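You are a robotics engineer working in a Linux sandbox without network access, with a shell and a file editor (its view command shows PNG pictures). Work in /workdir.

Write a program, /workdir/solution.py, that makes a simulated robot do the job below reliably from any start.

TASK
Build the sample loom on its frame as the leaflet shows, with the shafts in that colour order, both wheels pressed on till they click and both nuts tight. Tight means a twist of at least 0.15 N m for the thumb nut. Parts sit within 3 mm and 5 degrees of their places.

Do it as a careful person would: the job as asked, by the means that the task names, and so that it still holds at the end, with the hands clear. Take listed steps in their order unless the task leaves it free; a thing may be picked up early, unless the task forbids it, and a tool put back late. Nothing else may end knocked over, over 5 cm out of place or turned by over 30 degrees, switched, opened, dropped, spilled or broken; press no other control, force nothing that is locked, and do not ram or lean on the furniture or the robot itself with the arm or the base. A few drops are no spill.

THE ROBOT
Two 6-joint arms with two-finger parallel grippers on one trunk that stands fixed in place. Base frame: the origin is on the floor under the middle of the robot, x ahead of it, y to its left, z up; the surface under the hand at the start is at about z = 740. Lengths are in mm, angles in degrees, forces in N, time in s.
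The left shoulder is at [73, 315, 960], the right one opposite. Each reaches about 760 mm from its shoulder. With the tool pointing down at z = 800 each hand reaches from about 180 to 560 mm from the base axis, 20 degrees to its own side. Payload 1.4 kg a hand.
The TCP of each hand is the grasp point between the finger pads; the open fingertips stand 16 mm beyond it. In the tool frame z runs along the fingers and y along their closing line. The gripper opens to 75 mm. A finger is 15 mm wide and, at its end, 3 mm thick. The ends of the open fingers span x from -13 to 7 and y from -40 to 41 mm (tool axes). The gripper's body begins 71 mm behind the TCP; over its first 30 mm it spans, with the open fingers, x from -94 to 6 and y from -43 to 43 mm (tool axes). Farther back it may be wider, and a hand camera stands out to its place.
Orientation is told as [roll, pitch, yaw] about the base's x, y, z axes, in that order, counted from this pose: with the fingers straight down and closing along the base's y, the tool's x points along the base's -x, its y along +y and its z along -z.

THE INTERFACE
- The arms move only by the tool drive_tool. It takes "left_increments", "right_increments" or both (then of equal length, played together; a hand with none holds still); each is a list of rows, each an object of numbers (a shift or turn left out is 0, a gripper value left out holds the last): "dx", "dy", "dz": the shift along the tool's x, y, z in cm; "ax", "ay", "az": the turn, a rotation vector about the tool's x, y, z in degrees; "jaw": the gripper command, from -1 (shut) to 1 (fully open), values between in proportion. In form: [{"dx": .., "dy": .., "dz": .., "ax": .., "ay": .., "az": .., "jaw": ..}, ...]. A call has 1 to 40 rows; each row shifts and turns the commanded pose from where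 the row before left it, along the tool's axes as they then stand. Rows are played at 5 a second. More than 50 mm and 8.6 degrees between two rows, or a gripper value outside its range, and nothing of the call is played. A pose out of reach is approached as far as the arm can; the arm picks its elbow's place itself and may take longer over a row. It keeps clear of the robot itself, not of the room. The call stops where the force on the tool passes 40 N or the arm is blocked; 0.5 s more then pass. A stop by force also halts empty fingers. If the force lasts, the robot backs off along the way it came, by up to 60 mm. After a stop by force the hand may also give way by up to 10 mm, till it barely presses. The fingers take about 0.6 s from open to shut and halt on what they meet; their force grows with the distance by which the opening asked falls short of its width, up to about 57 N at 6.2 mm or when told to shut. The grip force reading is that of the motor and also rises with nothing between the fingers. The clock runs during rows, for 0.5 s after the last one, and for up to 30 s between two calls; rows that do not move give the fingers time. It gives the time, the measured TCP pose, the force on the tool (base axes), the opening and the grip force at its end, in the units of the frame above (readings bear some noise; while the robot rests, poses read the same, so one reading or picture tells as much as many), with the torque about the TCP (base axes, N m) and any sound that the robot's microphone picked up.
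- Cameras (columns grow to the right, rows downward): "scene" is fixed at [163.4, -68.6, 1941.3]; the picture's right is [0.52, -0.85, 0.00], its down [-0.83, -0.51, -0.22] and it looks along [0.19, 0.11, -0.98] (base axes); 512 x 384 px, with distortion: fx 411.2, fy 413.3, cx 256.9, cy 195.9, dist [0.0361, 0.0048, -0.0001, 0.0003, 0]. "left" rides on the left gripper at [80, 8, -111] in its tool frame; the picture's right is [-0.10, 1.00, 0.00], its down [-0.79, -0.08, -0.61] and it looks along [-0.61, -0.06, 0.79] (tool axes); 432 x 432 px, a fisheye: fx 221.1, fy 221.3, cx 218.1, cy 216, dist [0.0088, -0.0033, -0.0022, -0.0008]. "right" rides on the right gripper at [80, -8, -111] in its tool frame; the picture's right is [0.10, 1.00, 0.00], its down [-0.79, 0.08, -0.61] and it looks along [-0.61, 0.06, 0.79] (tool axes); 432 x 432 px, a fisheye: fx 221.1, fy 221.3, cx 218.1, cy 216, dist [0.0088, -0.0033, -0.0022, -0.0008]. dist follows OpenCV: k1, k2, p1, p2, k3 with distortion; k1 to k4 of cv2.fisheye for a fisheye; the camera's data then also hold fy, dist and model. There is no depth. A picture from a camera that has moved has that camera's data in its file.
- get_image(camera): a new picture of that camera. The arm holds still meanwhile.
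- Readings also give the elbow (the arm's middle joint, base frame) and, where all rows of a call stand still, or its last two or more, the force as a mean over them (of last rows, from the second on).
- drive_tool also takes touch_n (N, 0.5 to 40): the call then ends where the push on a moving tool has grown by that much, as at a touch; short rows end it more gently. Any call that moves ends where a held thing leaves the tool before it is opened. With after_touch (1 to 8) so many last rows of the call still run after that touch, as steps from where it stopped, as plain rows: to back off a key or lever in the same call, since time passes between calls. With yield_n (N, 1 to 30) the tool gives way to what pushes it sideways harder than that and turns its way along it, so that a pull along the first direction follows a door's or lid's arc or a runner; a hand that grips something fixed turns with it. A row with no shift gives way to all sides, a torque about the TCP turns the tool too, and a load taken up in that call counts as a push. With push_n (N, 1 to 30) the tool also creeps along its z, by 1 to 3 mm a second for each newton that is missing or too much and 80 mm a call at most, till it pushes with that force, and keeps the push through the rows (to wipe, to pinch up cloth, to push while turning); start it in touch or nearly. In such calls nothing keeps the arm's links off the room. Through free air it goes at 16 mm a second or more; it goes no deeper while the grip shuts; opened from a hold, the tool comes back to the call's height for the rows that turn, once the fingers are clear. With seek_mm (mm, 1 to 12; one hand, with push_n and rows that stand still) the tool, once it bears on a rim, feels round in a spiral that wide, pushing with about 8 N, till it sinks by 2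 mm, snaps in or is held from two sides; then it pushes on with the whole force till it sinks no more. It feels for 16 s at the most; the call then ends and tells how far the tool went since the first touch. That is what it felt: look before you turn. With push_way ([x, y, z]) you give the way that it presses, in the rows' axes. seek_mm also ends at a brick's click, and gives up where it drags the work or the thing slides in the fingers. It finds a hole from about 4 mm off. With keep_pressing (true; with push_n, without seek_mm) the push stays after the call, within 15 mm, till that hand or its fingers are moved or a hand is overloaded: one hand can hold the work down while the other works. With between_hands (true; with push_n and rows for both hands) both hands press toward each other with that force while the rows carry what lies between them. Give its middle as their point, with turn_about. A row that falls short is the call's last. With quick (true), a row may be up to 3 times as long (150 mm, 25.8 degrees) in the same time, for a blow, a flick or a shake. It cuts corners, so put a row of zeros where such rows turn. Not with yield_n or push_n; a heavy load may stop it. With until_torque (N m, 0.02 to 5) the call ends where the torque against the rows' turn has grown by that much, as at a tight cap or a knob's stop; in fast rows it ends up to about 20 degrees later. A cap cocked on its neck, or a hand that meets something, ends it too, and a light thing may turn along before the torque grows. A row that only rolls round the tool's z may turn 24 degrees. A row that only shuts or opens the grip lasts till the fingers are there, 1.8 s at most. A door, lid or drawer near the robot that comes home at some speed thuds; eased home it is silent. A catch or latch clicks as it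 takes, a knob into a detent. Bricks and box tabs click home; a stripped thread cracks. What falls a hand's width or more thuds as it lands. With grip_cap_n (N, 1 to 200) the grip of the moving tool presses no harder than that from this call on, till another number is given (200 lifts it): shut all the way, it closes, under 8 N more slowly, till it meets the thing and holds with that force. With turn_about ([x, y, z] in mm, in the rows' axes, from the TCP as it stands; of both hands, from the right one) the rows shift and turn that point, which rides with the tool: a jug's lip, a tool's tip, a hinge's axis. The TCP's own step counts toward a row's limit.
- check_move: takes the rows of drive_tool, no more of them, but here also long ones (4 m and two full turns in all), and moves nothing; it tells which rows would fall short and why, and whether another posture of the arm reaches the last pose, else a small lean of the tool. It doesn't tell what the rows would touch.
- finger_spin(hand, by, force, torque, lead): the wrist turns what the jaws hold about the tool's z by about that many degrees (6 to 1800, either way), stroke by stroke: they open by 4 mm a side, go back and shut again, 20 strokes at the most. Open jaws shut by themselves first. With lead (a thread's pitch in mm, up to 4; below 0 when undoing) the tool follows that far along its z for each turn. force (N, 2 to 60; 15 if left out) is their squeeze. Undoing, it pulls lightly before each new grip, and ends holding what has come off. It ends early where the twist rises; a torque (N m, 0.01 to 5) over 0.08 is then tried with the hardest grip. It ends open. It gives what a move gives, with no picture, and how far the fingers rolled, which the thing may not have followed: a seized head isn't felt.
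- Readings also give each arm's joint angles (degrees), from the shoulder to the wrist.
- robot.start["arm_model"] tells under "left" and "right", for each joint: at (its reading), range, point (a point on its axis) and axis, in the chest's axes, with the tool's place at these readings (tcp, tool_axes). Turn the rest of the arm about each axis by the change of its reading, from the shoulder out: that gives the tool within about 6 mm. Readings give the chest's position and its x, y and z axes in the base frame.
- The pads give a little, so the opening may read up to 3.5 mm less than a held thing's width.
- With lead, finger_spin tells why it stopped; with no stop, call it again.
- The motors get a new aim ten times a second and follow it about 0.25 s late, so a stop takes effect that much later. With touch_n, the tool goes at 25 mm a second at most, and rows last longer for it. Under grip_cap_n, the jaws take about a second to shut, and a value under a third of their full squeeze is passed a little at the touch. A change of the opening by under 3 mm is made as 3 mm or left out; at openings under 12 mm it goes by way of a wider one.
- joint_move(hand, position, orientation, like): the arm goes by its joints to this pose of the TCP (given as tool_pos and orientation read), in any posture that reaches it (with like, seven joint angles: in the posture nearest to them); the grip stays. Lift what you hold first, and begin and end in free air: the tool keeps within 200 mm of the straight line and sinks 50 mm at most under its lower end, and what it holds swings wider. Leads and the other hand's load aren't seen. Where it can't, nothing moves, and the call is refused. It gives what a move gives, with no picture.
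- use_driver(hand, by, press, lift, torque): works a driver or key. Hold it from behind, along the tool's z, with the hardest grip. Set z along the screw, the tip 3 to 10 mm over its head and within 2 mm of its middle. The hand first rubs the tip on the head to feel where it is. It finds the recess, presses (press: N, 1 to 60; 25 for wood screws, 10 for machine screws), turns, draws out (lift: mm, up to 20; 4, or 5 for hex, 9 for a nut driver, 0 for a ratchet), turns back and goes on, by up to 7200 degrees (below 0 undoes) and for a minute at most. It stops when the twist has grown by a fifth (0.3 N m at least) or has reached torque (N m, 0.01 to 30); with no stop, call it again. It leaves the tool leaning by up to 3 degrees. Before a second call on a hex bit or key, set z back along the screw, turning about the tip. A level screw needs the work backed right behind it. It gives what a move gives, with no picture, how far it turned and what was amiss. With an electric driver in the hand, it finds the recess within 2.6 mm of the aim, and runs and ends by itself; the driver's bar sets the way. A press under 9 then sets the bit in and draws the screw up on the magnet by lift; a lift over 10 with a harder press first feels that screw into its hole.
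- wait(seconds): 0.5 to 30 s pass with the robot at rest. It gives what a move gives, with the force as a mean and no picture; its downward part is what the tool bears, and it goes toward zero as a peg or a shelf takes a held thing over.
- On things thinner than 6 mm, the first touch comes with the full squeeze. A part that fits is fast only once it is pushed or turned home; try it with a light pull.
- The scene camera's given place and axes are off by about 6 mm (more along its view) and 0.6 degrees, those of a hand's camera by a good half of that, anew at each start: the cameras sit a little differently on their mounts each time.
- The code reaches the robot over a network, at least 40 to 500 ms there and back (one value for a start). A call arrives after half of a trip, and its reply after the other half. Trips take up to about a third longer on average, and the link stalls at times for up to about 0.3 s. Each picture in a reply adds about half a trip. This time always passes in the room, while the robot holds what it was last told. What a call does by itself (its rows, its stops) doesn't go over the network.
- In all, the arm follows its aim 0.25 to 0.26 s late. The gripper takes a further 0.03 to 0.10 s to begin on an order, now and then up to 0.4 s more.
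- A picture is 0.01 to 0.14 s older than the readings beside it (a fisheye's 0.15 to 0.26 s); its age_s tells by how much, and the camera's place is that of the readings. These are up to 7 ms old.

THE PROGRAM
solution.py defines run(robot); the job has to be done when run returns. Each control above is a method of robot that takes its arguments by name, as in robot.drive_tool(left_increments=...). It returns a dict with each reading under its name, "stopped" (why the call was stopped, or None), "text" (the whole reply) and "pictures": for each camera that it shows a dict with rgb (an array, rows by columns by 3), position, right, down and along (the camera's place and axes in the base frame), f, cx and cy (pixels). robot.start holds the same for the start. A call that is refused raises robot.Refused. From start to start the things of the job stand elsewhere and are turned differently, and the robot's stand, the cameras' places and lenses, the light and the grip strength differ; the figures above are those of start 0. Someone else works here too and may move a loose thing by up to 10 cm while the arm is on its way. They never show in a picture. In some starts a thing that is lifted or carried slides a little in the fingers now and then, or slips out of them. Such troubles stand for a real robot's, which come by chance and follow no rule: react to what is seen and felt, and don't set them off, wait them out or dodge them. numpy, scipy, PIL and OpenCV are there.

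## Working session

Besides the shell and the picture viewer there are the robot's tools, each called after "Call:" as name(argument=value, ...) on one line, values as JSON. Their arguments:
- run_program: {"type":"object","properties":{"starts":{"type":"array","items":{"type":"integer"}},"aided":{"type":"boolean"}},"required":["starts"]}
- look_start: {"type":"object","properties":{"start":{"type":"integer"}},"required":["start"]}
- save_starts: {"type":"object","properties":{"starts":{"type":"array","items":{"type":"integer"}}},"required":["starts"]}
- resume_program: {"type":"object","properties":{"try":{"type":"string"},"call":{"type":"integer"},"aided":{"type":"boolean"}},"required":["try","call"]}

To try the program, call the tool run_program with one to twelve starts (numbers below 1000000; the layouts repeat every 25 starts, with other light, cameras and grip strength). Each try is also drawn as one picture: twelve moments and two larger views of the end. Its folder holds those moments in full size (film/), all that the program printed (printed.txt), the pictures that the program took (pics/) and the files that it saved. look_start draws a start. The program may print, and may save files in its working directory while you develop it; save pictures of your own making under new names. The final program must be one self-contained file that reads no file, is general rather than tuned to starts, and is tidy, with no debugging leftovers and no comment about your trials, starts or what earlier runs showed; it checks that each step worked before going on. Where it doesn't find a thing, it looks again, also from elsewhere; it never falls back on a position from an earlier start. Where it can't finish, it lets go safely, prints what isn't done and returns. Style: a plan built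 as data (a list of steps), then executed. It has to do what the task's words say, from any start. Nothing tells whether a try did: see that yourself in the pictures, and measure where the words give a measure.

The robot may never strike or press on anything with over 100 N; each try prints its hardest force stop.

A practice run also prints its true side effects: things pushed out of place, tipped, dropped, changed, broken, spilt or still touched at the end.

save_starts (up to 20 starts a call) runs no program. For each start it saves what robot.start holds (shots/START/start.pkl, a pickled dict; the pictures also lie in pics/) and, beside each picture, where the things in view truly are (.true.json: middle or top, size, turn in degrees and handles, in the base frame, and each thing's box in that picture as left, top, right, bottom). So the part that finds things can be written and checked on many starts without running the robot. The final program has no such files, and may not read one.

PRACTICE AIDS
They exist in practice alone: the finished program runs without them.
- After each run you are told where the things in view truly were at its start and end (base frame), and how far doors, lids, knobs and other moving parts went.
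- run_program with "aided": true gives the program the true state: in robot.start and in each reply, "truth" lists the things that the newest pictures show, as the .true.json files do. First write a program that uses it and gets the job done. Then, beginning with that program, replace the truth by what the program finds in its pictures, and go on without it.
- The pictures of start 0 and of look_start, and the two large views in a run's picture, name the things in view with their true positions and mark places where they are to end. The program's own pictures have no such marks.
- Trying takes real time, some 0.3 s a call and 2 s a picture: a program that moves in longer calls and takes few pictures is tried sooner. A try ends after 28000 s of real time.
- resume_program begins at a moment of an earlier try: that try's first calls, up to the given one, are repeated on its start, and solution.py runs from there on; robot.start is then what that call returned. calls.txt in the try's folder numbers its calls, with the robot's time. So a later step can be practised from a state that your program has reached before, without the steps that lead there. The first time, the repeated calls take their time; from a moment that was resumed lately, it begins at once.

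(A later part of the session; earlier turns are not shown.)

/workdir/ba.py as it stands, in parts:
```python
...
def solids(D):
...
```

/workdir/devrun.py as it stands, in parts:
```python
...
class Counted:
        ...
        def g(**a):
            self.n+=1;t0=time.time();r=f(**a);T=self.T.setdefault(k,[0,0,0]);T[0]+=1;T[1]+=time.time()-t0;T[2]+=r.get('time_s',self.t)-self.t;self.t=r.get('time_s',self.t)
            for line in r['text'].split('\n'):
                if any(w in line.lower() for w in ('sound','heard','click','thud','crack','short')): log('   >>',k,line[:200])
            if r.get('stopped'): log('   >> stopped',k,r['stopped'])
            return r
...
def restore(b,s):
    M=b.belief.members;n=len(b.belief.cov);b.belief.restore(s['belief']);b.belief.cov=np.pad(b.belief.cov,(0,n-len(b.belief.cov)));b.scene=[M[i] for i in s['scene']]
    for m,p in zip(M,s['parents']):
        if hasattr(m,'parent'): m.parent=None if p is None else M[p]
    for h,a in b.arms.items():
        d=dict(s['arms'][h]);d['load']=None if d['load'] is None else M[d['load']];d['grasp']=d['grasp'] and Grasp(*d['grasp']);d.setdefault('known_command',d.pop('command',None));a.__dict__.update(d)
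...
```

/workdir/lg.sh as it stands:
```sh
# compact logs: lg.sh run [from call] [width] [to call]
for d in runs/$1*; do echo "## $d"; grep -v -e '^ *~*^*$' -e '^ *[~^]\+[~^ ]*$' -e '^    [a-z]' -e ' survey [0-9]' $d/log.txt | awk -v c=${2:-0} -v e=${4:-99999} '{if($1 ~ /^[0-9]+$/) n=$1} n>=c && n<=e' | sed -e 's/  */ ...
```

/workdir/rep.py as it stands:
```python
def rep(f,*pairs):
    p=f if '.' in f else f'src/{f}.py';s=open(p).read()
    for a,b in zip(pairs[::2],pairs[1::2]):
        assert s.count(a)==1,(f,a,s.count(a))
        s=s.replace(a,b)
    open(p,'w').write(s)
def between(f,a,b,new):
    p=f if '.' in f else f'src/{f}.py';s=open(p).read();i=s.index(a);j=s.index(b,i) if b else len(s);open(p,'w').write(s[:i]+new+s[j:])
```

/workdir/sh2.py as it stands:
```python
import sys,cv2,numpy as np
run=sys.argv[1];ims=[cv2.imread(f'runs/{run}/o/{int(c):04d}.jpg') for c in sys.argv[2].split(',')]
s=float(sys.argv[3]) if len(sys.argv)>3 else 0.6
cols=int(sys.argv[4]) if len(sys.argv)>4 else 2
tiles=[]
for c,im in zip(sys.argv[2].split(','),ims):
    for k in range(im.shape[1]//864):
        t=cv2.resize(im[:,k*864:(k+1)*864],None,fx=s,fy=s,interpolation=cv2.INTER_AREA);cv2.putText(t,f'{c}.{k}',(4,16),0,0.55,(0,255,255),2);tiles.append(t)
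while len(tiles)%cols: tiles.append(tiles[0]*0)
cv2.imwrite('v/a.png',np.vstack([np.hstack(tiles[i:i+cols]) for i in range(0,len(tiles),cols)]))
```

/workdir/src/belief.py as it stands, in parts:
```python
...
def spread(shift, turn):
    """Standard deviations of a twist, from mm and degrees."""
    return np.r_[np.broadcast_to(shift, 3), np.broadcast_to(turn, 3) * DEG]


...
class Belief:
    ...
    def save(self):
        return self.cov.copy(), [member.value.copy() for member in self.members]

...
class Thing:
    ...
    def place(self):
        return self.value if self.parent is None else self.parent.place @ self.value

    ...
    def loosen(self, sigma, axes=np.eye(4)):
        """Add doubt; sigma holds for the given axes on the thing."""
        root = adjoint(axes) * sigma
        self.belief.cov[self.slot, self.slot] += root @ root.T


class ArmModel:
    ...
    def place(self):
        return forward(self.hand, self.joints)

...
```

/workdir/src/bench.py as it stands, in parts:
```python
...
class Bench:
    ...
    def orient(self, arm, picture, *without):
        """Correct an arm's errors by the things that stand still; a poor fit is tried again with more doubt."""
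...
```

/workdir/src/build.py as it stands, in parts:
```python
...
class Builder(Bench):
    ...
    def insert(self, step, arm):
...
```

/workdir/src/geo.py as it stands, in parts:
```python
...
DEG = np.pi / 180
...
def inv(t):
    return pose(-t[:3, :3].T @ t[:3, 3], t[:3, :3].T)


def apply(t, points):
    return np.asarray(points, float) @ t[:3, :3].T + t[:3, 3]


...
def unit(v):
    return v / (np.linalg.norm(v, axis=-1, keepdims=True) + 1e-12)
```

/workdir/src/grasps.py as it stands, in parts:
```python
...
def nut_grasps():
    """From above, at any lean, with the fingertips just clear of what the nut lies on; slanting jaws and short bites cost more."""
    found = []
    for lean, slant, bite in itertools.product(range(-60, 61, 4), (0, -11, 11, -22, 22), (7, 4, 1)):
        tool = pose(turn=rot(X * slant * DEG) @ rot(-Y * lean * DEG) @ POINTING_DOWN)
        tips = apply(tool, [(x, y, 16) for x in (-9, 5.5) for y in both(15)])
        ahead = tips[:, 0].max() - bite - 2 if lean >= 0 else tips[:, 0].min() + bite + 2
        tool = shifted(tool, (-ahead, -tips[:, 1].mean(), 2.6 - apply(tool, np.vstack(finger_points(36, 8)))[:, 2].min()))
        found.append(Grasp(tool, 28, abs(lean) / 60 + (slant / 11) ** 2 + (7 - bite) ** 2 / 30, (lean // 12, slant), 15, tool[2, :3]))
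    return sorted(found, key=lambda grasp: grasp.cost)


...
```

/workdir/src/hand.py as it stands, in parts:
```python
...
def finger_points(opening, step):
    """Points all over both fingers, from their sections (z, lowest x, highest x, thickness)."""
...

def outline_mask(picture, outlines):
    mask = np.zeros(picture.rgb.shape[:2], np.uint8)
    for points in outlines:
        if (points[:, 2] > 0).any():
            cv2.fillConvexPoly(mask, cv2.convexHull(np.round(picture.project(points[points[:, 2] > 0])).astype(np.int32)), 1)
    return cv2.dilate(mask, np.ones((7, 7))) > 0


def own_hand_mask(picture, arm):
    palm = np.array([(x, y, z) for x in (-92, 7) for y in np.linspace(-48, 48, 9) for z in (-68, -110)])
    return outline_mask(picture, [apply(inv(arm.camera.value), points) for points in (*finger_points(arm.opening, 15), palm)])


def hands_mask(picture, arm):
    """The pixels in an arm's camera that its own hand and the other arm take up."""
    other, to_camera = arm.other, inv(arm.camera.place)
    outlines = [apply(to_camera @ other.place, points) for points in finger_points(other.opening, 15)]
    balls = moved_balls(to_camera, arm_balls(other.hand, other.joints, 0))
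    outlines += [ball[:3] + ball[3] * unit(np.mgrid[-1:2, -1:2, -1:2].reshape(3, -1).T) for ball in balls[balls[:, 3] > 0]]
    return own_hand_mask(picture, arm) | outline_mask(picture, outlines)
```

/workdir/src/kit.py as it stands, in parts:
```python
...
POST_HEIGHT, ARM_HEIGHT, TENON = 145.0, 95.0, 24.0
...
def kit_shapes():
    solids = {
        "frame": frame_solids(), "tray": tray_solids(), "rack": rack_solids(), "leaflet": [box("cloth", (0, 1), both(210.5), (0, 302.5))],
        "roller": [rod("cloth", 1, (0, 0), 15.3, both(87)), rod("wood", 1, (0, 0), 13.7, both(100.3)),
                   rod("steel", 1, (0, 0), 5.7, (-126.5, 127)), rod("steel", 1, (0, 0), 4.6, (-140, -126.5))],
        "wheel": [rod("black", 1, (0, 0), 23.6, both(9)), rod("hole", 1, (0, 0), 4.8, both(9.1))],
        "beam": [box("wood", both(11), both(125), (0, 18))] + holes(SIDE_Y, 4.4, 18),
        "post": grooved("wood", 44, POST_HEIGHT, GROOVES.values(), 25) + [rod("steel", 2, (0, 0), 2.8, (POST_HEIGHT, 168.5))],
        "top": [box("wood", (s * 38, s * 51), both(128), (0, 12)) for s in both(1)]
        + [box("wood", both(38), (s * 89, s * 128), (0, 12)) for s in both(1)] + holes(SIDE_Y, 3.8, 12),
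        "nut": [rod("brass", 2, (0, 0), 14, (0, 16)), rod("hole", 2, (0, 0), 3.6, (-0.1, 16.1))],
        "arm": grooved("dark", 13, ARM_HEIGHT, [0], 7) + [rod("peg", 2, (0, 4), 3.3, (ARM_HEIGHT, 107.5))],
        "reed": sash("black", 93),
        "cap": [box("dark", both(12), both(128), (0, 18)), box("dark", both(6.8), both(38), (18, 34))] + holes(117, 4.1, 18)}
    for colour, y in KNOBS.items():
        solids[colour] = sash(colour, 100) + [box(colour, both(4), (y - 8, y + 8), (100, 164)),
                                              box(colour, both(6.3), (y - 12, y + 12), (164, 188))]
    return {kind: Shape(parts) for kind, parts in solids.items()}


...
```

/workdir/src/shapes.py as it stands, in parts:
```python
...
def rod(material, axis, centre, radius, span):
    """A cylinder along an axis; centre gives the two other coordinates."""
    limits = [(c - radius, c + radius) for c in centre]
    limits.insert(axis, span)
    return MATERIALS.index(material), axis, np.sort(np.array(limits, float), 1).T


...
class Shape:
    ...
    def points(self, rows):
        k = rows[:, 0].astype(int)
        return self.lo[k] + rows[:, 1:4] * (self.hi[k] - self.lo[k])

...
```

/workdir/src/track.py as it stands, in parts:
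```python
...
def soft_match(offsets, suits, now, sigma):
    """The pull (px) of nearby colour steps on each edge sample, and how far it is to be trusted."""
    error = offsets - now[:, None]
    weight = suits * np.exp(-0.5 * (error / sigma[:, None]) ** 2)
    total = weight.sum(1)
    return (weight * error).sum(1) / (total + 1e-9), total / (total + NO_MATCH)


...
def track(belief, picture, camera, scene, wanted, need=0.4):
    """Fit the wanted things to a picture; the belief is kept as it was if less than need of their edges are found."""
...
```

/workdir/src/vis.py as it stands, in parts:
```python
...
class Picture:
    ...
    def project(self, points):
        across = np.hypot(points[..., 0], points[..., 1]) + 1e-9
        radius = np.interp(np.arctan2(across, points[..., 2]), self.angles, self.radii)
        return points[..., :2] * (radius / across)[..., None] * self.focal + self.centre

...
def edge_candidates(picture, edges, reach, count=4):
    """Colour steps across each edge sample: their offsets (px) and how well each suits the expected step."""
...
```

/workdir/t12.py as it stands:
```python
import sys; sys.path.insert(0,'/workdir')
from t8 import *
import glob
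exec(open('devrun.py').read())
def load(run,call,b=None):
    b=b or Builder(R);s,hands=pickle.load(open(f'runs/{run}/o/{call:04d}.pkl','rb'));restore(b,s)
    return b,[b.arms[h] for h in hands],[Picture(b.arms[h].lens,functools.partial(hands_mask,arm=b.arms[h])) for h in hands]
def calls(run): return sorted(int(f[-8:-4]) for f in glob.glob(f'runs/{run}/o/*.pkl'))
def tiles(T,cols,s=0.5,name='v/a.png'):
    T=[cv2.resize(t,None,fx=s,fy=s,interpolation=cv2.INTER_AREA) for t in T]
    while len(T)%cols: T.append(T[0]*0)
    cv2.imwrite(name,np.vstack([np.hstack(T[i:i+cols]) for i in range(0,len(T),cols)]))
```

Call:
resume_program(try="025_start250", call=156, aided=true)

```text
start 250: the program ran to its end; ended at 612 s after 135 calls; force stops 0; side effects: sl heald blue on the floor; picture: runs/027_start250/film.png
truly, at the start (base frame, mm): heddle shaft middle [336.0, 327.0, 846.0], turned -90.0 degrees; heddle shaft middle [378.0, 327.0, 846.0], turned -90.0 degrees; heddle shaft middle [420.0, 327.0, 846.0], turned -90.0 degrees; heddle shaft middle [462.0, 327.0, 846.0], turned -90.0 degrees; reed middle [294.0, 327.0, 798.0], turned -90.0 degrees; castle post middle [540.0, 415.0, 848.0], turned -90.0 degrees; beater arm middle [540.0, 360.0, 818.0], turned -90.0 degrees; castle post middle [540.0, 250.0, 848.0], turned 90.0 degrees; apron roller middle [291.0, -337.0, 767.0], turned 180.0 degrees; cross beam middle [406.0, -330.0, 757.0], turned -90.0 degrees; apron roller middle [351.0, -337.0, 767.0], turned 180.0 degrees; cross beam middle [458.0, -330.0, 757.0], turned -90.0 degrees; beater cap middle [511.0, -330.0, 765.0], turned -90.0 degrees; castle top middle [584.0, -330.0, 764.0], turned -90.0 degrees; ratchet wheel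 middle [315.0, 187.0, 772.0], turned 0.0 degrees; thumb nut middle [477.0, 187.0, 756.0], turned -90.0 degrees
truly, at the end (base frame, mm): heddle shaft middle [336.0, 327.0, 846.0], turned -90.0 degrees; heddle shaft middle [378.0, 327.0, 846.0], turned -90.0 degrees; heddle shaft middle [420.0, 330.0, 846.0], turned -90.0 degrees; reed middle [294.0, 327.0, 798.0], turned -90.0 degrees; castle post middle [450.0, 113.0, 887.0], turned -90.0 degrees; beater arm middle [540.0, 360.0, 818.0], turned -90.0 degrees; castle post middle [450.0, -113.0, 887.0], turned 90.0 degrees; beater arm middle [540.0, 305.0, 818.0], turned 90.0 degrees; apron roller middle [291.0, -336.0, 767.0], turned 180.0 degrees; cross beam middle [406.0, -330.0, 757.0], turned -90.0 degrees; apron roller middle [351.0, -336.0, 767.0], turned 180.0 degrees; cross beam middle [458.0, -330.0, 757.0], turned -90.0 degrees; beater cap middle [511.0, -330.0, 765.0], turned -90.0 degrees; castle top middle [449.0, 1.0, 966.0], turned -90.0 degrees; ratchet wheel middle [315.0, 187.0, 772.0], turned 0.0 degrees; thumb nut middle [431.0, 210.0, 764.0], turned 170.0 degrees
```

```bash
cd /workdir; sh lg.sh 026 0 170 | grep -v ' look ' | grep -v 'truth apron roller \[3'; sh lg.sh 027 0 150 | grep -v ' look '|head -60
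```

```text
## runs/026_start137
pinch 0 0.00 [('right', np.float64(1.1), (1, 24))]
 270 621s chain right c=1.1 p=[18 13 16] z=[0.5 0 -0.9] y=[0 1 0] |
 279 643s closing [-0 -0.8 -0.1 0.1 -0.1 0.2] [-0.2 -0.8 0.8 -0 0.1 -0.1]
 tool in wheel [24 -12.3 5.1]
 8 44.10 7.90 [] [27.2 -14 3.4] [-0 -0.5 0.3]
 14 44.10 11.30 [] [27.3 -14.1 3.4] [-0 -0.5 0.3]
 20 43.70 16.50 [] [27.2 -14.1 3.4] [-0 -0.5 0.3]
 26 43.30 22.20 [] [27.3 -14.2 3.6] [-0 -0.5 0.3]
 32 43.30 32.90 [] [27.4 -14 3.6] [0 -0.5 0.3]
 40 42.90 32.90 [] [27.3 -14 3.6] [0 -0.5 0.3]
 200 42.60 55.60 [] [27.3 -14 3.6] [0 -0.5 0.3]
pinch 0 5.00 []
pinch 15 0.00 [('right', np.float64(1.7), (1, 22.3))]
 292 663s chain right c=1.7 p=[12 12 13] z=[0.5 0 -0.9] y=[0.2 1 0.1] |
 301 684s closing [-1.6 -1 0.6 -0.1 -0.1 -0.2] [-0.2 -0.8 0.8 0 0 -0.3]
 tool in wheel [14.3 -14.9 4.3]
 8 48.30 11.50 [] [16.1 -17.5 3.5] [-0.4 -0.4 -0.7]
 14 48.30 11.70 [] [16.1 -17.5 3.5] [-0.4 -0.4 -0.7]
 20 47.90 16.00 [] [16.2 -17.6 3.5] [-0.5 -0.4 -0.8]
 >> drive_tool heard: snap
 26 47.10 22.70 ['snap'] [16.2 -18 3.3] [-0.5 -0.4 -1 ]
## runs/027_start250
 165 337s closing [-0.2 -0.8 0.1 -0 -0 0.2] [0.1 0.1 -0.2 0.3 0.2 -0.1]
 >> drive_tool heard: thud, thud, thud
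=== blue gone call 172 t 350 real 71 cpu 5 dri 10/57/346 wai 3/6/4 get 3/5/0
 172 350s chain left c=5.1 p=[0 6 19] z=[-0 -0.4 -0.9] y=[1 -0 0] |
 181 372s closing [0.1 -0.4 1.2 0.3 -0.2 0.1] [-0.1 -0 -0.3 0.3 -0 -0.1]
 185 378s chain left c=0.0 p=[0 9 20] z=[-0 -0.4 -0.9] y=[1 0 -0] |
 197 399s at [[2.8 0.1]] [16.4]
 201 405s at [[2.5 0.2]] [16.2]
 205 411s at [[-0.5 0.9]] [19]
 206 416s entered [[0.1 0.2 0 ]] [10.1]
 207 422s worked 2.00 [[0.3 0.4 0 ]] [9.6]
 210 423s at [[-0.1 0.4]] [10.4]
 211 430s worked 3.00 [[1.3 0.4 0 ]] [10.4]
 214 431s at [[1.3 -0.2]] [10.5]
=== nut on stud call 215 t 431 real 299 cpu 13 dri 29/213/416 wai 12/36/15 get 17/34/0
first stroke -70 [[1.2 0.4 0 ]] [10.1] [3.8 -0.1 0.1 164.6 1019.4 -324.2]
 219 438s at [[1.1 -0.8]] [9.8]
sweep [-6.5 0 19.3] [0.5 0 -0.9] 400 270
 >> drive_tool heard: thud
let go [[0.4 -0.9 0 ]] [10]
 226 444s TROUBLE a move is out of the left arm's reach
 227 447s chain left c=3.8 p=[-6 4 19] z=[0.5 -0.3 -0.8] y=[0.5 0.9 0 ] |
 233 459s TROUBLE it is not where it was
 240 471s found nut 0.49 [461.7 122.8 972.8] [-1.5 -1 5.4]
 244 478s found nut 0.45 [461.7 122.8 972.9] [-1.5 -1 5.4]
 251 494s found nut 0.00 [461.7 122.7 972.9] [-1.5 -1 5.4]
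 257 514s found nut 0.00 [461.7 122.7 973.1] [-1.5 -1 5.4]
 260 526s found nut 0.00 [461.6 122.7 973.1] [-1.5 -1 5.4]
 260 526s TROUBLE did not find it
 268 548s found nut 0.64 [434.3 215.5 738.4] [-0.2 0.8 -0 ]
 280 578s found nut 0.00 [434.9 217.3 739.5] [1.7 -0.2 -0 ]
 286 592s found nut 0.67 [440.7 219.7 751.1] [11.2 -89.9 10.7]
 291 611s TROUBLE found no way to hold it that reaches its place
 291 611s TROUBLE found no way to hold it that reaches its place
Traceback (most recent call last):
<run_path>.Trouble: found no way to hold it that reaches its place
```

```bash
cd /workdir; python3 sh2.py 027_start250 205,214,219,225 0.8 2; cat zoom2.py; ls runs/027_start250/ runs/027_start250/pics | head -30; tail -3 runs/027_start250/printed.txt
```

```text
from zoom import *
def thing(b,n): return b.fixtures.get(n) or b.parts[n]
def sheet(run,L,size=400,n=4,draw=True,out='v/a.png'):
    ims=[]
    for call,name,pt,mm,*k in L:
        b,arms=load(run,call);a=arms[k[0] if k else 0];t=thing(b,name);b.scene+=[t]*(t not in b.scene)
        pic=Picture(a.lens,functools.partial(hands_mask,arm=a))
        if not isinstance(t.parent,Arm): b.orient(a,pic)
        t.loosen(spread(0.7,0.3));track(b.belief,pic,a.camera,b.scene,[t],0.1)
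        im=crop(b,a,apply(t.place,pt),mm,size,draw);cv2.putText(im,f'{call} {name}',(4,14),0,0.5,(255,255,255),1);ims.append(im)
    while len(ims)%n and len(ims)>n: ims.append(ims[0]*0)
    cv2.imwrite(out,np.vstack([np.hstack(ims[i:i+n]) for i in range(0,len(ims),n)]))
if __name__=='__main__': sheet(sys.argv[1],eval(sys.argv[2]),*eval(sys.argv[3]) if len(sys.argv)>3 else ())
runs/027_start250/:
calls.txt
cp_172.pkl
cp_215.pkl
film
film.png
log.txt
o
pics
printed.txt
solution.py

runs/027_start250/pics:
188_left.json
188_left.png
194_left.json
194_left.png
197_left.json
197_left.png
203_left.json
203_left.png
212_left.json
212_left.png
215_left.json
215_left.png
221_left.json
221_left.png
227_left.json
227_left.png
233_left.json
```

View /workdir/v/a.png

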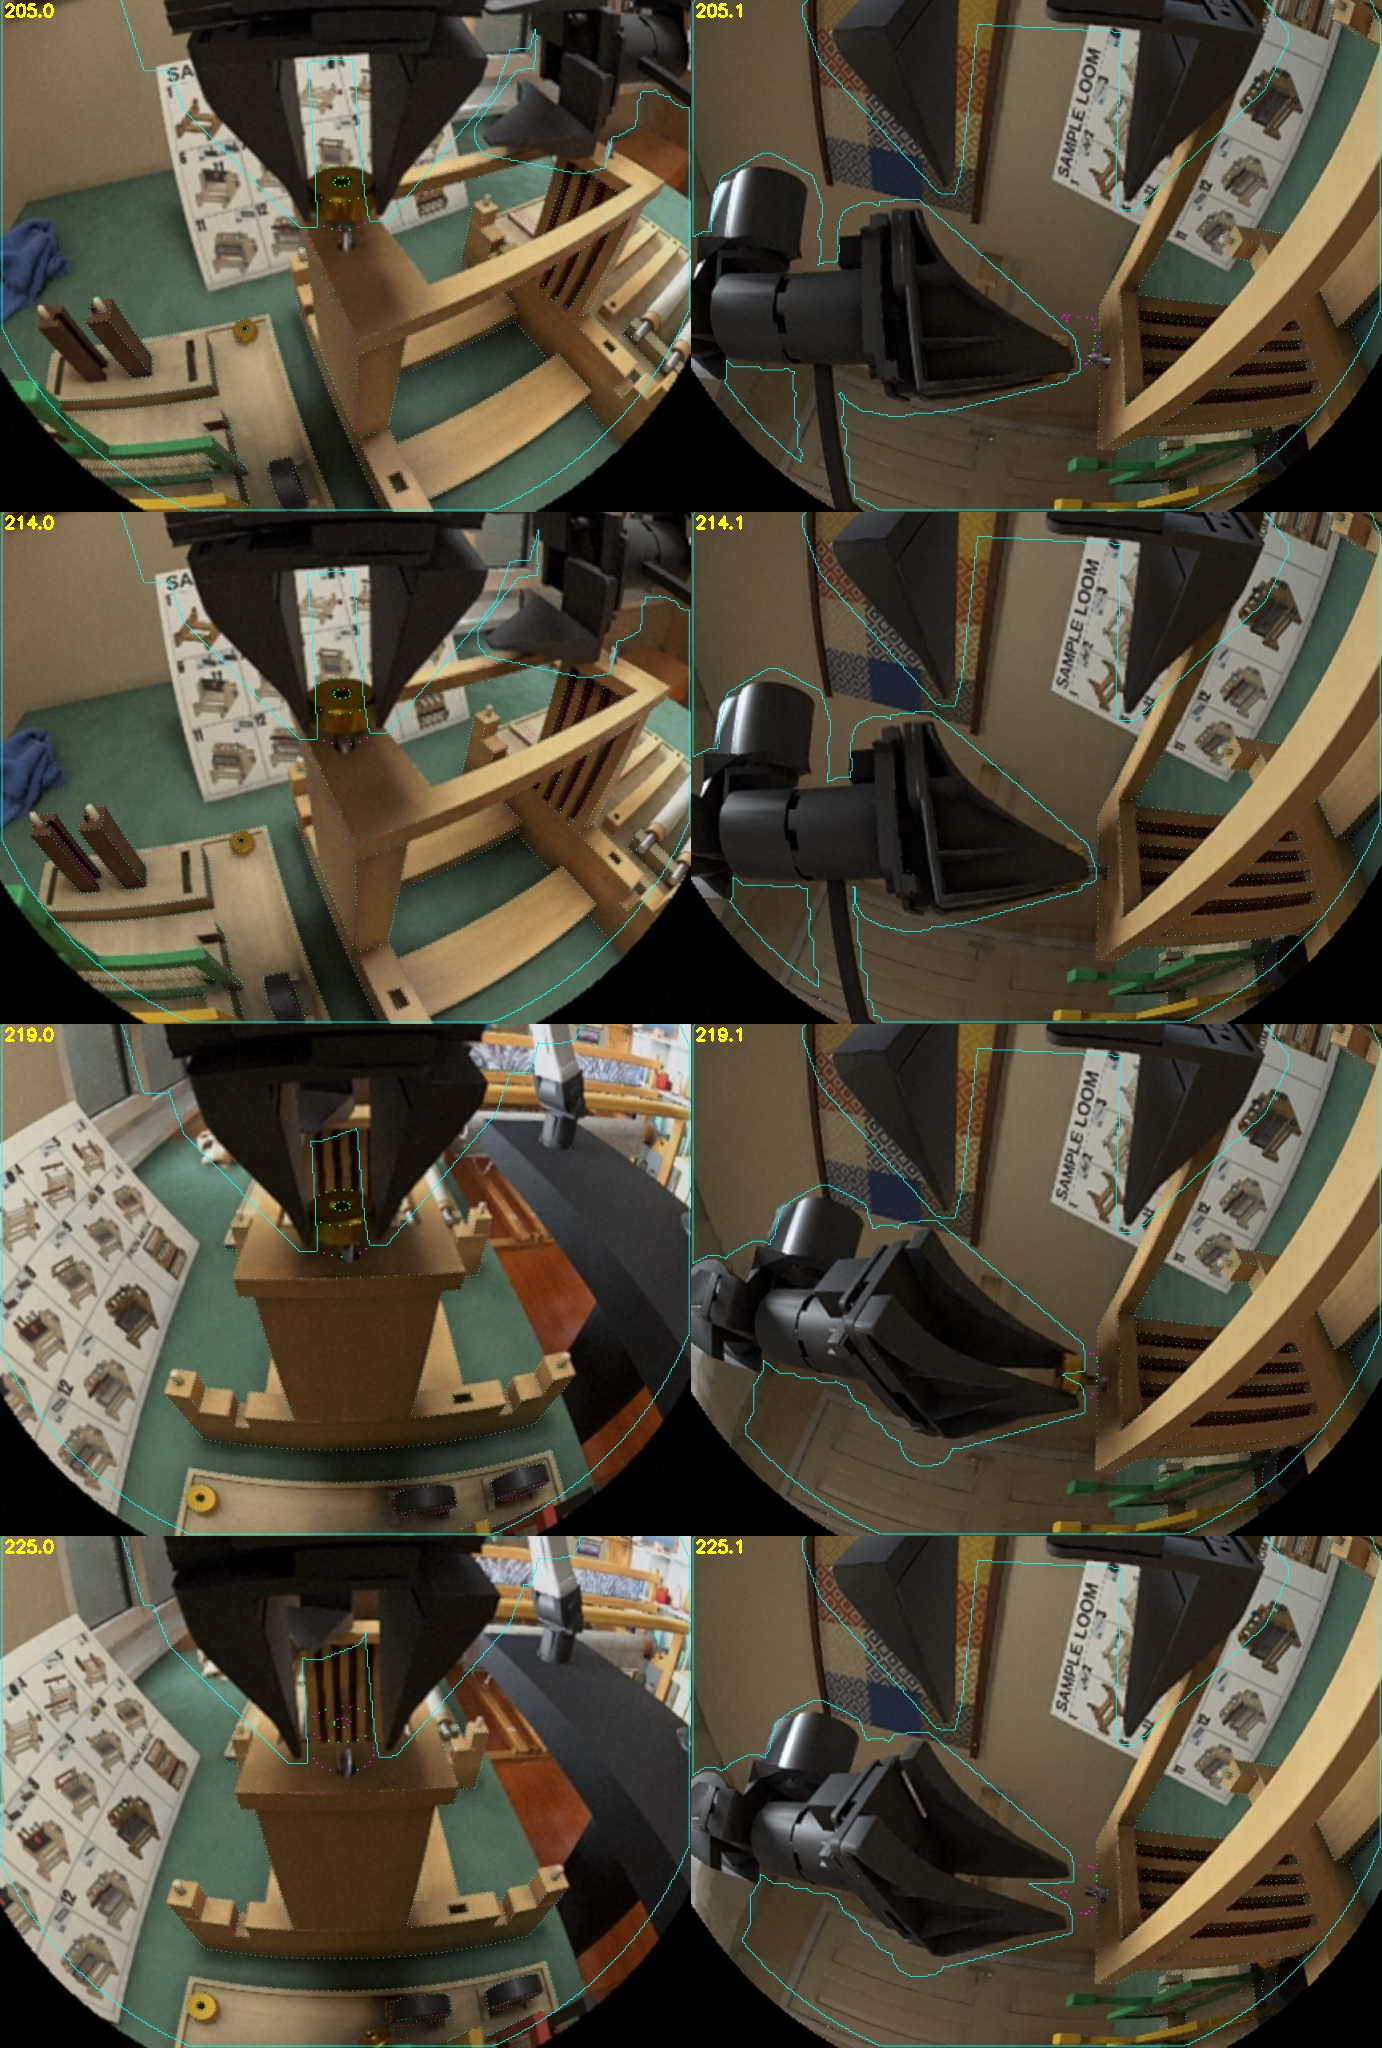

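```bash
cd /workdir; grep truth runs/026*/log.txt | head -5; grep -c truth runs/027*/log.txt; python3 - <<'E'
import json
T=json.load(open('shots/0/pics/000_scene.true.json'));print(T.keys());print([t for t in T['things'] if 'nut' in t['name'] or 'post' in t['name']][:2])
import glob
for f in glob.glob('shots/*/pics/*.true.json'):
    for t in json.load(open(f))['things']:
        if 'nut' in t['name']: print(f,t);raise SystemExit
E
cat > /tmp/a.py <<'E'
import sys; sys.path.insert(0,'/workdir')
from t12 import *
T=[]
for k in (0,1):
  for c in (205,214,219,225):
    b,arms,P=load('027_start250',c);a,p=arms[k],P[k]
    post=b.parts['left post'];pt=apply(post.place,(0,0,172));cam=a.camera.place
    d=unit(pt-cam[:3,3]);r=unit(np.cross(d,Z));u=np.cross(d,r);g=np.linspace(-26,26,340)
    W=pt+g[None,:,None]*r+g[:,None,None]*u
    px=p.project(apply(inv(cam),W)).astype(np.float32);im=cv2.remap(p.rgb[:,:,::-1].copy(),px[...,0],px[...,1],cv2.INTER_CUBIC)
    im=(255*(im/255.)**0.6).astype(np.uint8)
    def dot(w,col):
        v=w-cam[:3,3];v=v*(np.linalg.norm(pt-cam[:3,3])/(v@d))[...,None]+cam[:3,3]-pt
        for x,y in zip((v@r+26)/52*339,(v@u+26)/52*339): cv2.circle(im,(int(x),int(y)),1,col,-1)
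    A=np.arange(0,360,30)*DEG;ring=lambda R_,z:np.c_[R_*np.cos(A),R_*np.sin(A),np.full(12,z)]
    dot(apply(post.place,np.r_[ring(2.8,168.5),ring(2.8,157)]),(0,0,255));dot(apply(b.parts['left nut'].place,np.r_[ring(14,0),ring(14,16),ring(3.6,16)]),(0,255,0));T.append(im)
tiles(T,4,1)
E
python3 /tmp/a.py
```

```text
    truth apron roller [320.0, -207.0, 798.0] -180.00 90
    truth apron roller [540.0, -208.0, 798.0] 0.00 90
    truth ratchet wheel [320.0, -336.0, 798.0] 0.00 90
    truth apron roller [320.0, -207.0, 798.0] 180.00 90
    truth apron roller [540.0, -207.0, 798.0] 0.00 90
4
dict_keys(['time_s', 'things'])
[{'name': 'castle post', 'centre': [540.0, 415.0, 848.0], 'size': [24.0, 88.0, 193.0], 'yaw': -90.0, 'tilt': 0, 'foot_top_z': [752.0, 945.0], 'box': [163, 51, 196, 104]}, {'name': 'castle post', 'centre': [540.0, 250.0, 848.0], 'size': [24.0, 88.0, 193.0], 'yaw': 90.0, 'tilt': 0, 'foot_top_z': [752.0, 945.0], 'box': [216, 81, 242, 131]}]
shots/13/pics/000_scene.true.json {'name': 'thumb nut', 'centre': [521.0, 34.0, 756.0], 'size': [28.0, 28.0, 16.0], 'yaw': -92.0, 'tilt': 0, 'foot_top_z': [748.0, 764.0]}
```

View /workdir/v/a.png

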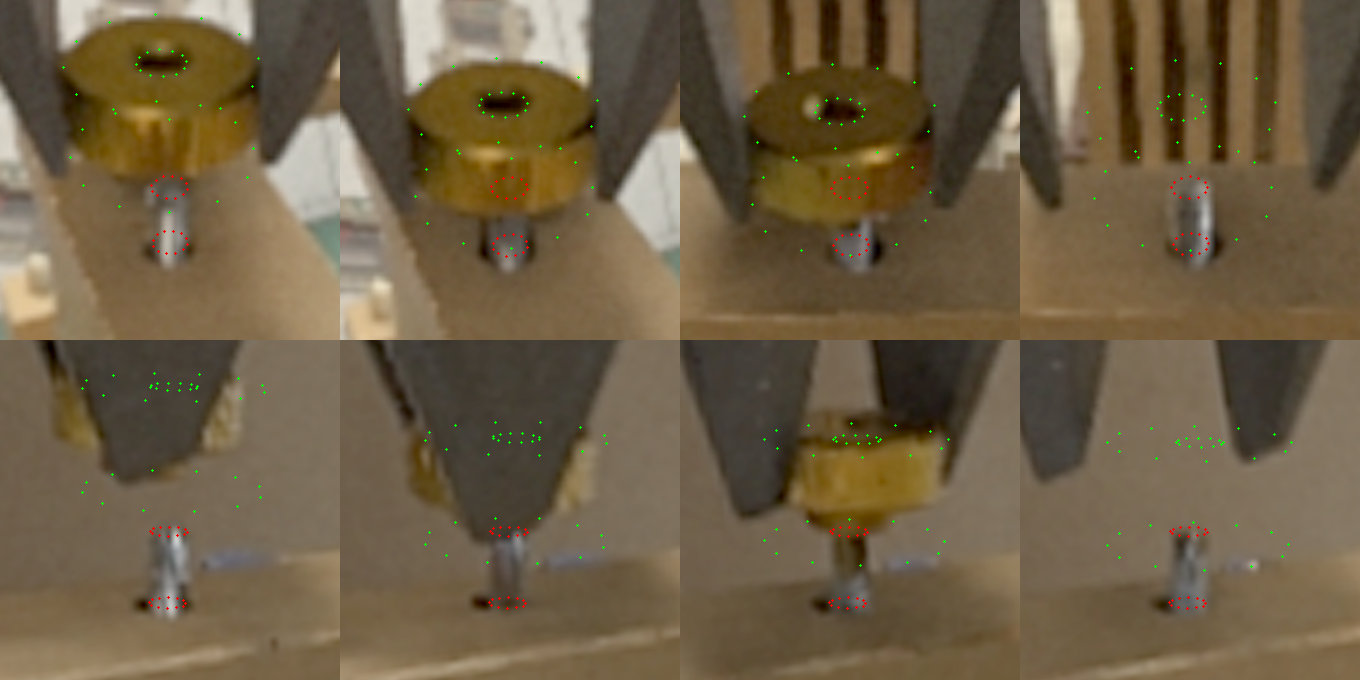

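```bash
cd /workdir; grep truth runs/027*/log.txt; cat > /tmp/a.py <<'E'
import sys; sys.path.insert(0,'/workdir')
from t12 import *
def nutshape(R1=14,h0=6.5,r0=7,rh=3.3): return Shape([rod('brass',2,(0,0),R1,(h0,16)),rod('brass',2,(0,0),r0,(0,h0)),rod('hole',2,(0,0),rh,(-0.1,16.1))],2.5)
T=[];C=(197,205,214,219)
for c in C:
    b,arms,P=load('027_start250',c);nut=b.parts['left nut'];nut.shape=nutshape(14,6,6.5)
    for a,p in zip(arms,P): b.orient(a,p,nut)
    nut.loosen(spread(2,3))
    for a,p in zip(arms,P): f=track(b.belief,p,a.camera,b.scene,[nut],0.2);print(c,round(f.seen),round(f.share,2))
    post=b.parts['left post'];print((inv(post.place)@nut.place)[:3,2:].T*[[57],[1]])
    for a,p in zip(arms,P):
      pt=apply(post.place,(0,0,174));cam=a.camera.place
      d=unit(pt-cam[:3,3]);r=unit(np.cross(d,Z));u=np.cross(d,r);g=np.linspace(-22,22,340)
      W=pt+g[None,:,None]*r+g[:,None,None]*u
      px=p.project(apply(inv(cam),W)).astype(np.float32);im=cv2.remap(p.rgb[:,:,::-1].copy(),px[...,0],px[...,1],cv2.INTER_CUBIC)
      im=(255*(im/255.)**0.6).astype(np.uint8)
      def dot(w,col):
        v=w-cam[:3,3];v=v*(np.linalg.norm(pt-cam[:3,3])/(v@d))[...,None]+cam[:3,3]-pt
        for x,y in zip((v@r+22)/44*339,(v@u+22)/44*339): cv2.circle(im,(int(x),int(y)),1,col,-1)
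      A=np.arange(0,360,20)*DEG;ring=lambda R_,z:np.c_[R_*np.cos(A),R_*np.sin(A),np.full(18,z)]
      dot(apply(post.place,np.r_[ring(2.8,168.5),ring(2.8,157)]),(0,0,255));dot(apply(nut.place,np.r_[ring(14,6),ring(6.5,0),ring(14,16),ring(3.3,16)]),(0,255,0));T.append(im)
tiles(T[0::2]+T[1::2],4,1)
E
python3 /tmp/a.py
```

```text
    truth castle post [450.0, 113.0, 887.0] -90.00 0
    truth castle post [450.0, -113.0, 887.0] 90.00 0
    truth castle top [449.0, 1.0, 966.0] -90.00 0
    truth thumb nut [431.0, 210.0, 764.0] 170.00 128
197 33 0.89
197 0 0.0
[[ -0.6   0.4  57. ]
 [  2.4   0.2 173.2]]
205 32 0.96
205 0 0.0
[[ -0.3   0.   57. ]
 [  1.5   0.3 174.4]]
214 34 0.92
214 0 0.0
[[ -0.7   0.2  57. ]
 [  1.6  -0.3 166.9]]
219 29 0.93
219 10 0.39
[[  0.1  -0.5  57. ]
 [  1.1  -1.1 166.1]]
```

View /workdir/v/a.png

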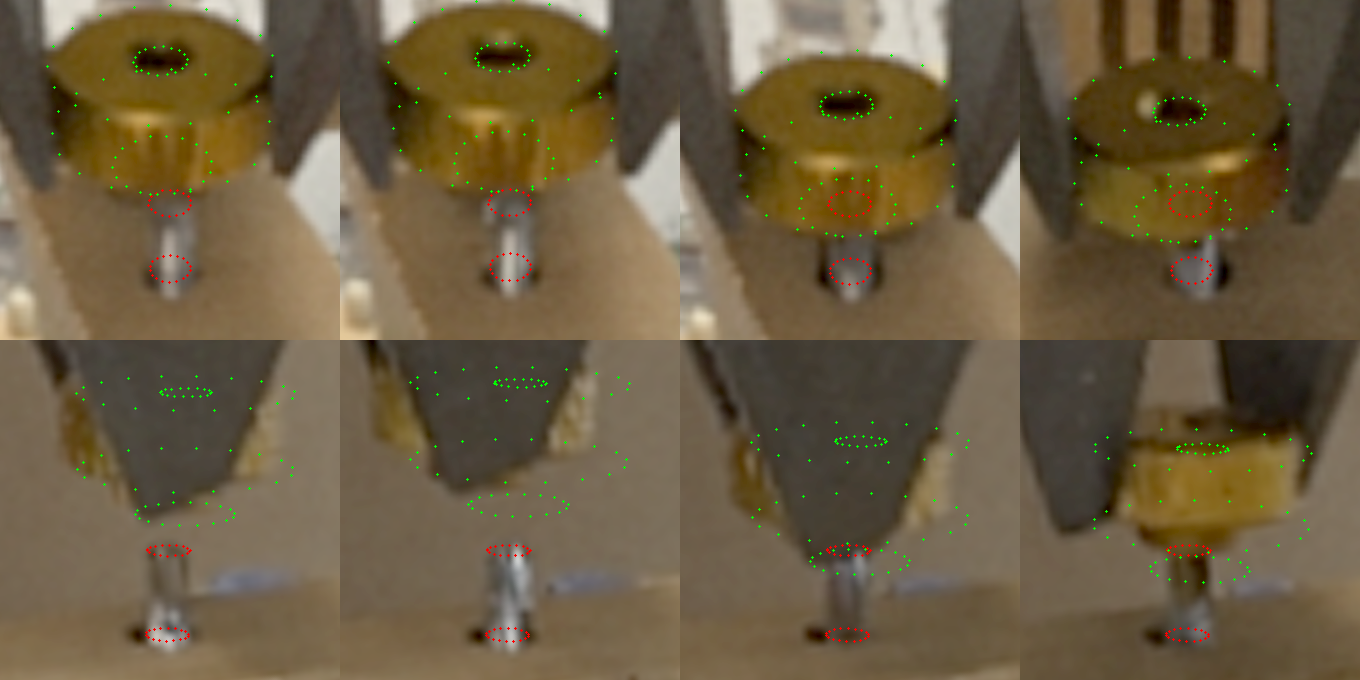

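```bash
cd /workdir; cat > /tmp/e.py <<'E'
from rep import *
rep('kit','''rod("brass", 2, (0, 0), 14, (0, 16)), rod("hole", 2, (0, 0), 3.6, (-0.1, 16.1))]''','''rod("brass", 2, (0, 0), 13.8, (6, 16)), rod("brass", 2, (0, 0), 6.8, (0, 6)), rod("hole", 2, (0, 0), 3.3, (-0.1, 16.1))]''',
 '2.8, (POST_HEIGHT, 168.5))]','2.9, (POST_HEIGHT, 168.7))]',
 'return {kind: Shape(parts) for kind, parts in solids.items()}','return {kind: Shape(parts, 2.5 if kind == "nut" else 5.0) for kind, parts in solids.items()}')
rep('grasps','2.6 - apply(tool','6.0 - apply(tool','with the fingertips just clear of what the nut lies on','with the fingertips level with the underside of its disc')
rep('hand','def outline_mask(picture, outlines):','def outline_mask(picture, outlines, margin=3):','np.ones((7, 7))) > 0','np.ones((2 * margin + 1,) * 2)) > 0',
'''    outlines = [apply(to_camera @ other.place, points) for points in finger_points(other.opening, 15)]
''','''    fingers = [apply(to_camera @ other.place, points[part]) for points in finger_points(other.opening, 8)
               for part in (points[:, 2] > -17, points[:, 2] < -7)]
''','''    outlines += [ball[:3]''','''    outlines = [ball[:3]''','''own_hand_mask(picture, arm) | outline_mask(picture, outlines)''','''own_hand_mask(picture, arm) | outline_mask(picture, fingers, 0) | outline_mask(picture, outlines)''')
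E
PYTHONPATH=. python3 /tmp/e.py; sed -i 's/nut.shape=nutshape(14,6,6.5)/pass/; s/for a,p in zip(arms,P): f=track/for a,p in list(zip(arms,P))[::-1]: f=track/; s/ring(14,6),ring(6.5,0),ring(14,16)/ring(13.8,6),ring(6.8,0),ring(13.8,16)/; s/      im=(255\*(im\/255.)\*\*0.6).astype(np.uint8)/&;im[...,0][p.clearance(px)<0.5]=160/' /tmp/a.py; python3 /tmp/a.py
```

```text
197 0 0.0
197 33 0.9
[[ -1.1   0.5  57. ]
 [  2.6   0.1 173.2]]
205 12 0.04
205 34 0.94
[[ -0.4   0.   57. ]
 [  0.8   0.5 174.9]]
214 21 0.08
214 33 0.92
[[ -1.3   0.3  57. ]
 [  1.7  -0.3 167. ]]
219 12 0.94
219 32 0.79
[[ -1.   -0.6  57. ]
 [  1.2   3.1 168.9]]
```

View /workdir/v/a.png

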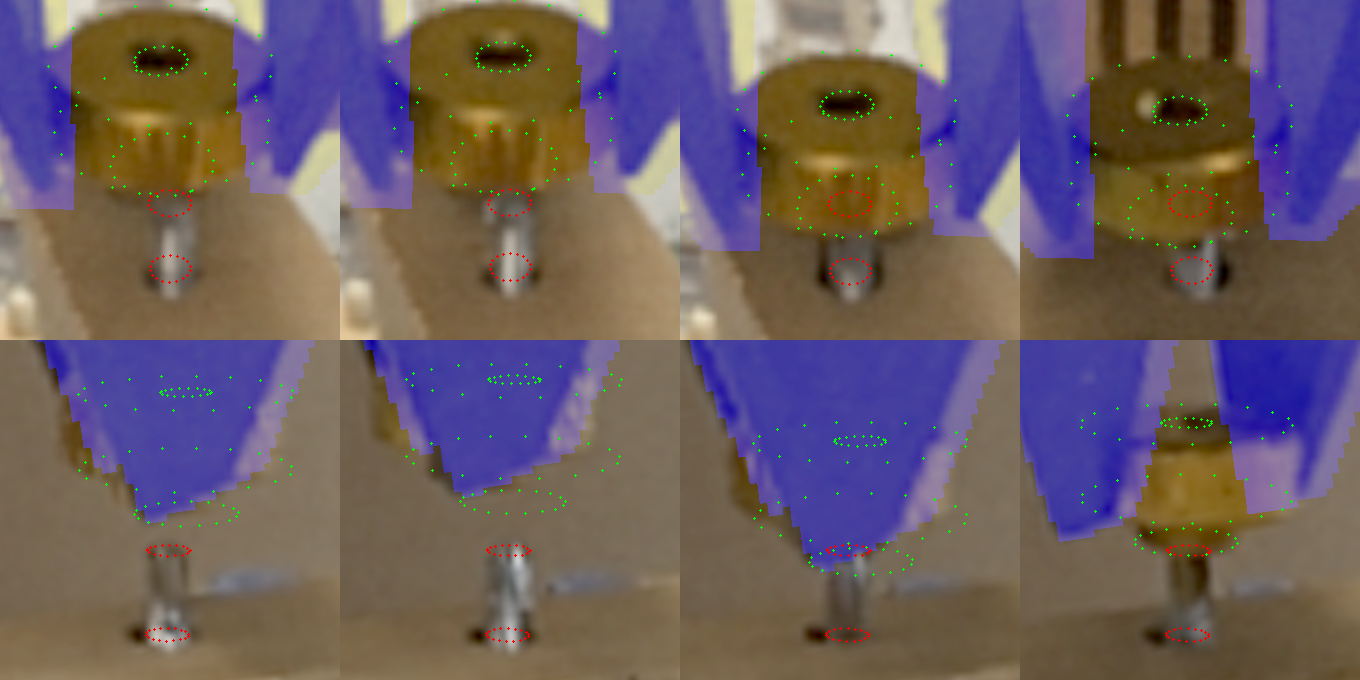

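```bash
cd /workdir; cat > /tmp/b.py <<'E'
import sys; sys.path.insert(0,'/workdir')
from t12 import *
def nutshape(R1=14,h0=6.5,r0=7,rh=3.3): return Shape([rod('brass',2,(0,0),R1,(h0,16)),rod('brass',2,(0,0),r0,(0,h0)),rod('hole',2,(0,0),rh,(-0.1,16.1))],2.5)
print(calls('027_start250')[:14])
S={}
for c in (176,179,210,214,219):
    b,arms,P=load('027_start250',c);nut=b.parts['left nut']
    for a,p in zip(arms,P): b.orient(a,p,nut)
    S[c]=b,arms,P,nut,b.belief.save()
print('opening',S[214][1][0].opening)
for R1 in (13.4,13.7,14):
  for h0 in (6,7,8):
    out=[]
    for c,(b,arms,P,nut,s) in S.items():
        b.belief.restore(s);nut.shape=nutshape(R1,h0,6.8);ref=b.parts['left post'] if c>200 else b.fixtures['rack']
        if c>200:
            L=inv(ref.place)@nut.place;cam=apply(inv(ref.place),arms[0].camera.place[:3,3]);d=cam-L[:3,3];L[:3,3]+=d*(169-L[2,3])/d[2];nut.value=inv(arms[0].place)@ref.place@L
        nut.loosen(spread(4,1))
        for _ in range(2): f=track(b.belief,P[0],arms[0].camera,b.scene,[nut],0.2);nut.loosen(spread(2,0.1))
        e,w,r=P[0].fits[-1];o,su=edge_candidates(P[0],e,4,3);pull,tr=soft_match(o,su,r,np.full(len(r),1.0))
        out.append(f"{(inv(ref.place)@nut.place)[2,3]-(169 if c>200 else 8):5.1f}/{np.sqrt((pull**2*tr).sum()/tr.sum()):.2f}")
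    print(R1,h0,*out)
E
python3 /tmp/b.py
```

```text
[161, 164, 169, 177, 180, 185, 191, 197, 201, 205, 210, 214, 219, 225]Traceback (most recent call last):
  File "/tmp/b.py", line 7, in <module>
    b,arms,P=load('027_start250',c);nut=b.parts['left nut']
             ~~~~^^^^^^^^^^^^^^^^^^
  File "/workdir/t12.py", line 6, in load
    b=b or Builder(R);s,hands=pickle.load(open(f'runs/{run}/o/{call:04d}.pkl','rb'));restore(b,s)
                                          ~~~~^^^^^^^^^^^^^^^^^^^^^^^^^^^^^^^^^^^^^
FileNotFoundError: [Errno 2] No such file or directory: 'runs/027_start250/o/0176.pkl'
```

```bash
cd /workdir; sed -i 's/(176,179,210,214,219)/(177,180,210,214,219)/; s/^print(calls.*//' /tmp/b.py; python3 /tmp/b.py
```

```text
opening 26.8
13.4 6   1.0/0.48   0.9/0.52  -1.1/0.49  -1.1/0.47  -2.8/0.40
13.4 7   2.8/0.50   3.3/0.37   0.2/0.59  -0.2/0.60  -0.2/0.46
13.4 8   3.8/0.50   3.7/0.35  -0.7/0.75  -0.8/0.74  -3.5/0.59
13.7 6   0.0/0.51   1.0/0.42  -1.7/0.47  -1.6/0.45  -2.8/0.42
13.7 7   1.2/0.49   1.9/0.34  -0.7/0.58  -0.7/0.57  -0.6/0.46
13.7 8   2.1/0.48   2.1/0.32   2.1/0.69  -1.3/0.70  -3.7/0.66
14 6  -1.6/0.57  -0.7/0.48  -2.3/0.49  -2.2/0.52  -3.3/0.35
14 7  -0.5/0.53   0.1/0.35  -1.1/0.53  -1.0/0.67  -2.8/0.49
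14 8   0.2/0.50   0.6/0.42   0.8/0.69  -1.6/0.74  -4.2/0.59
```

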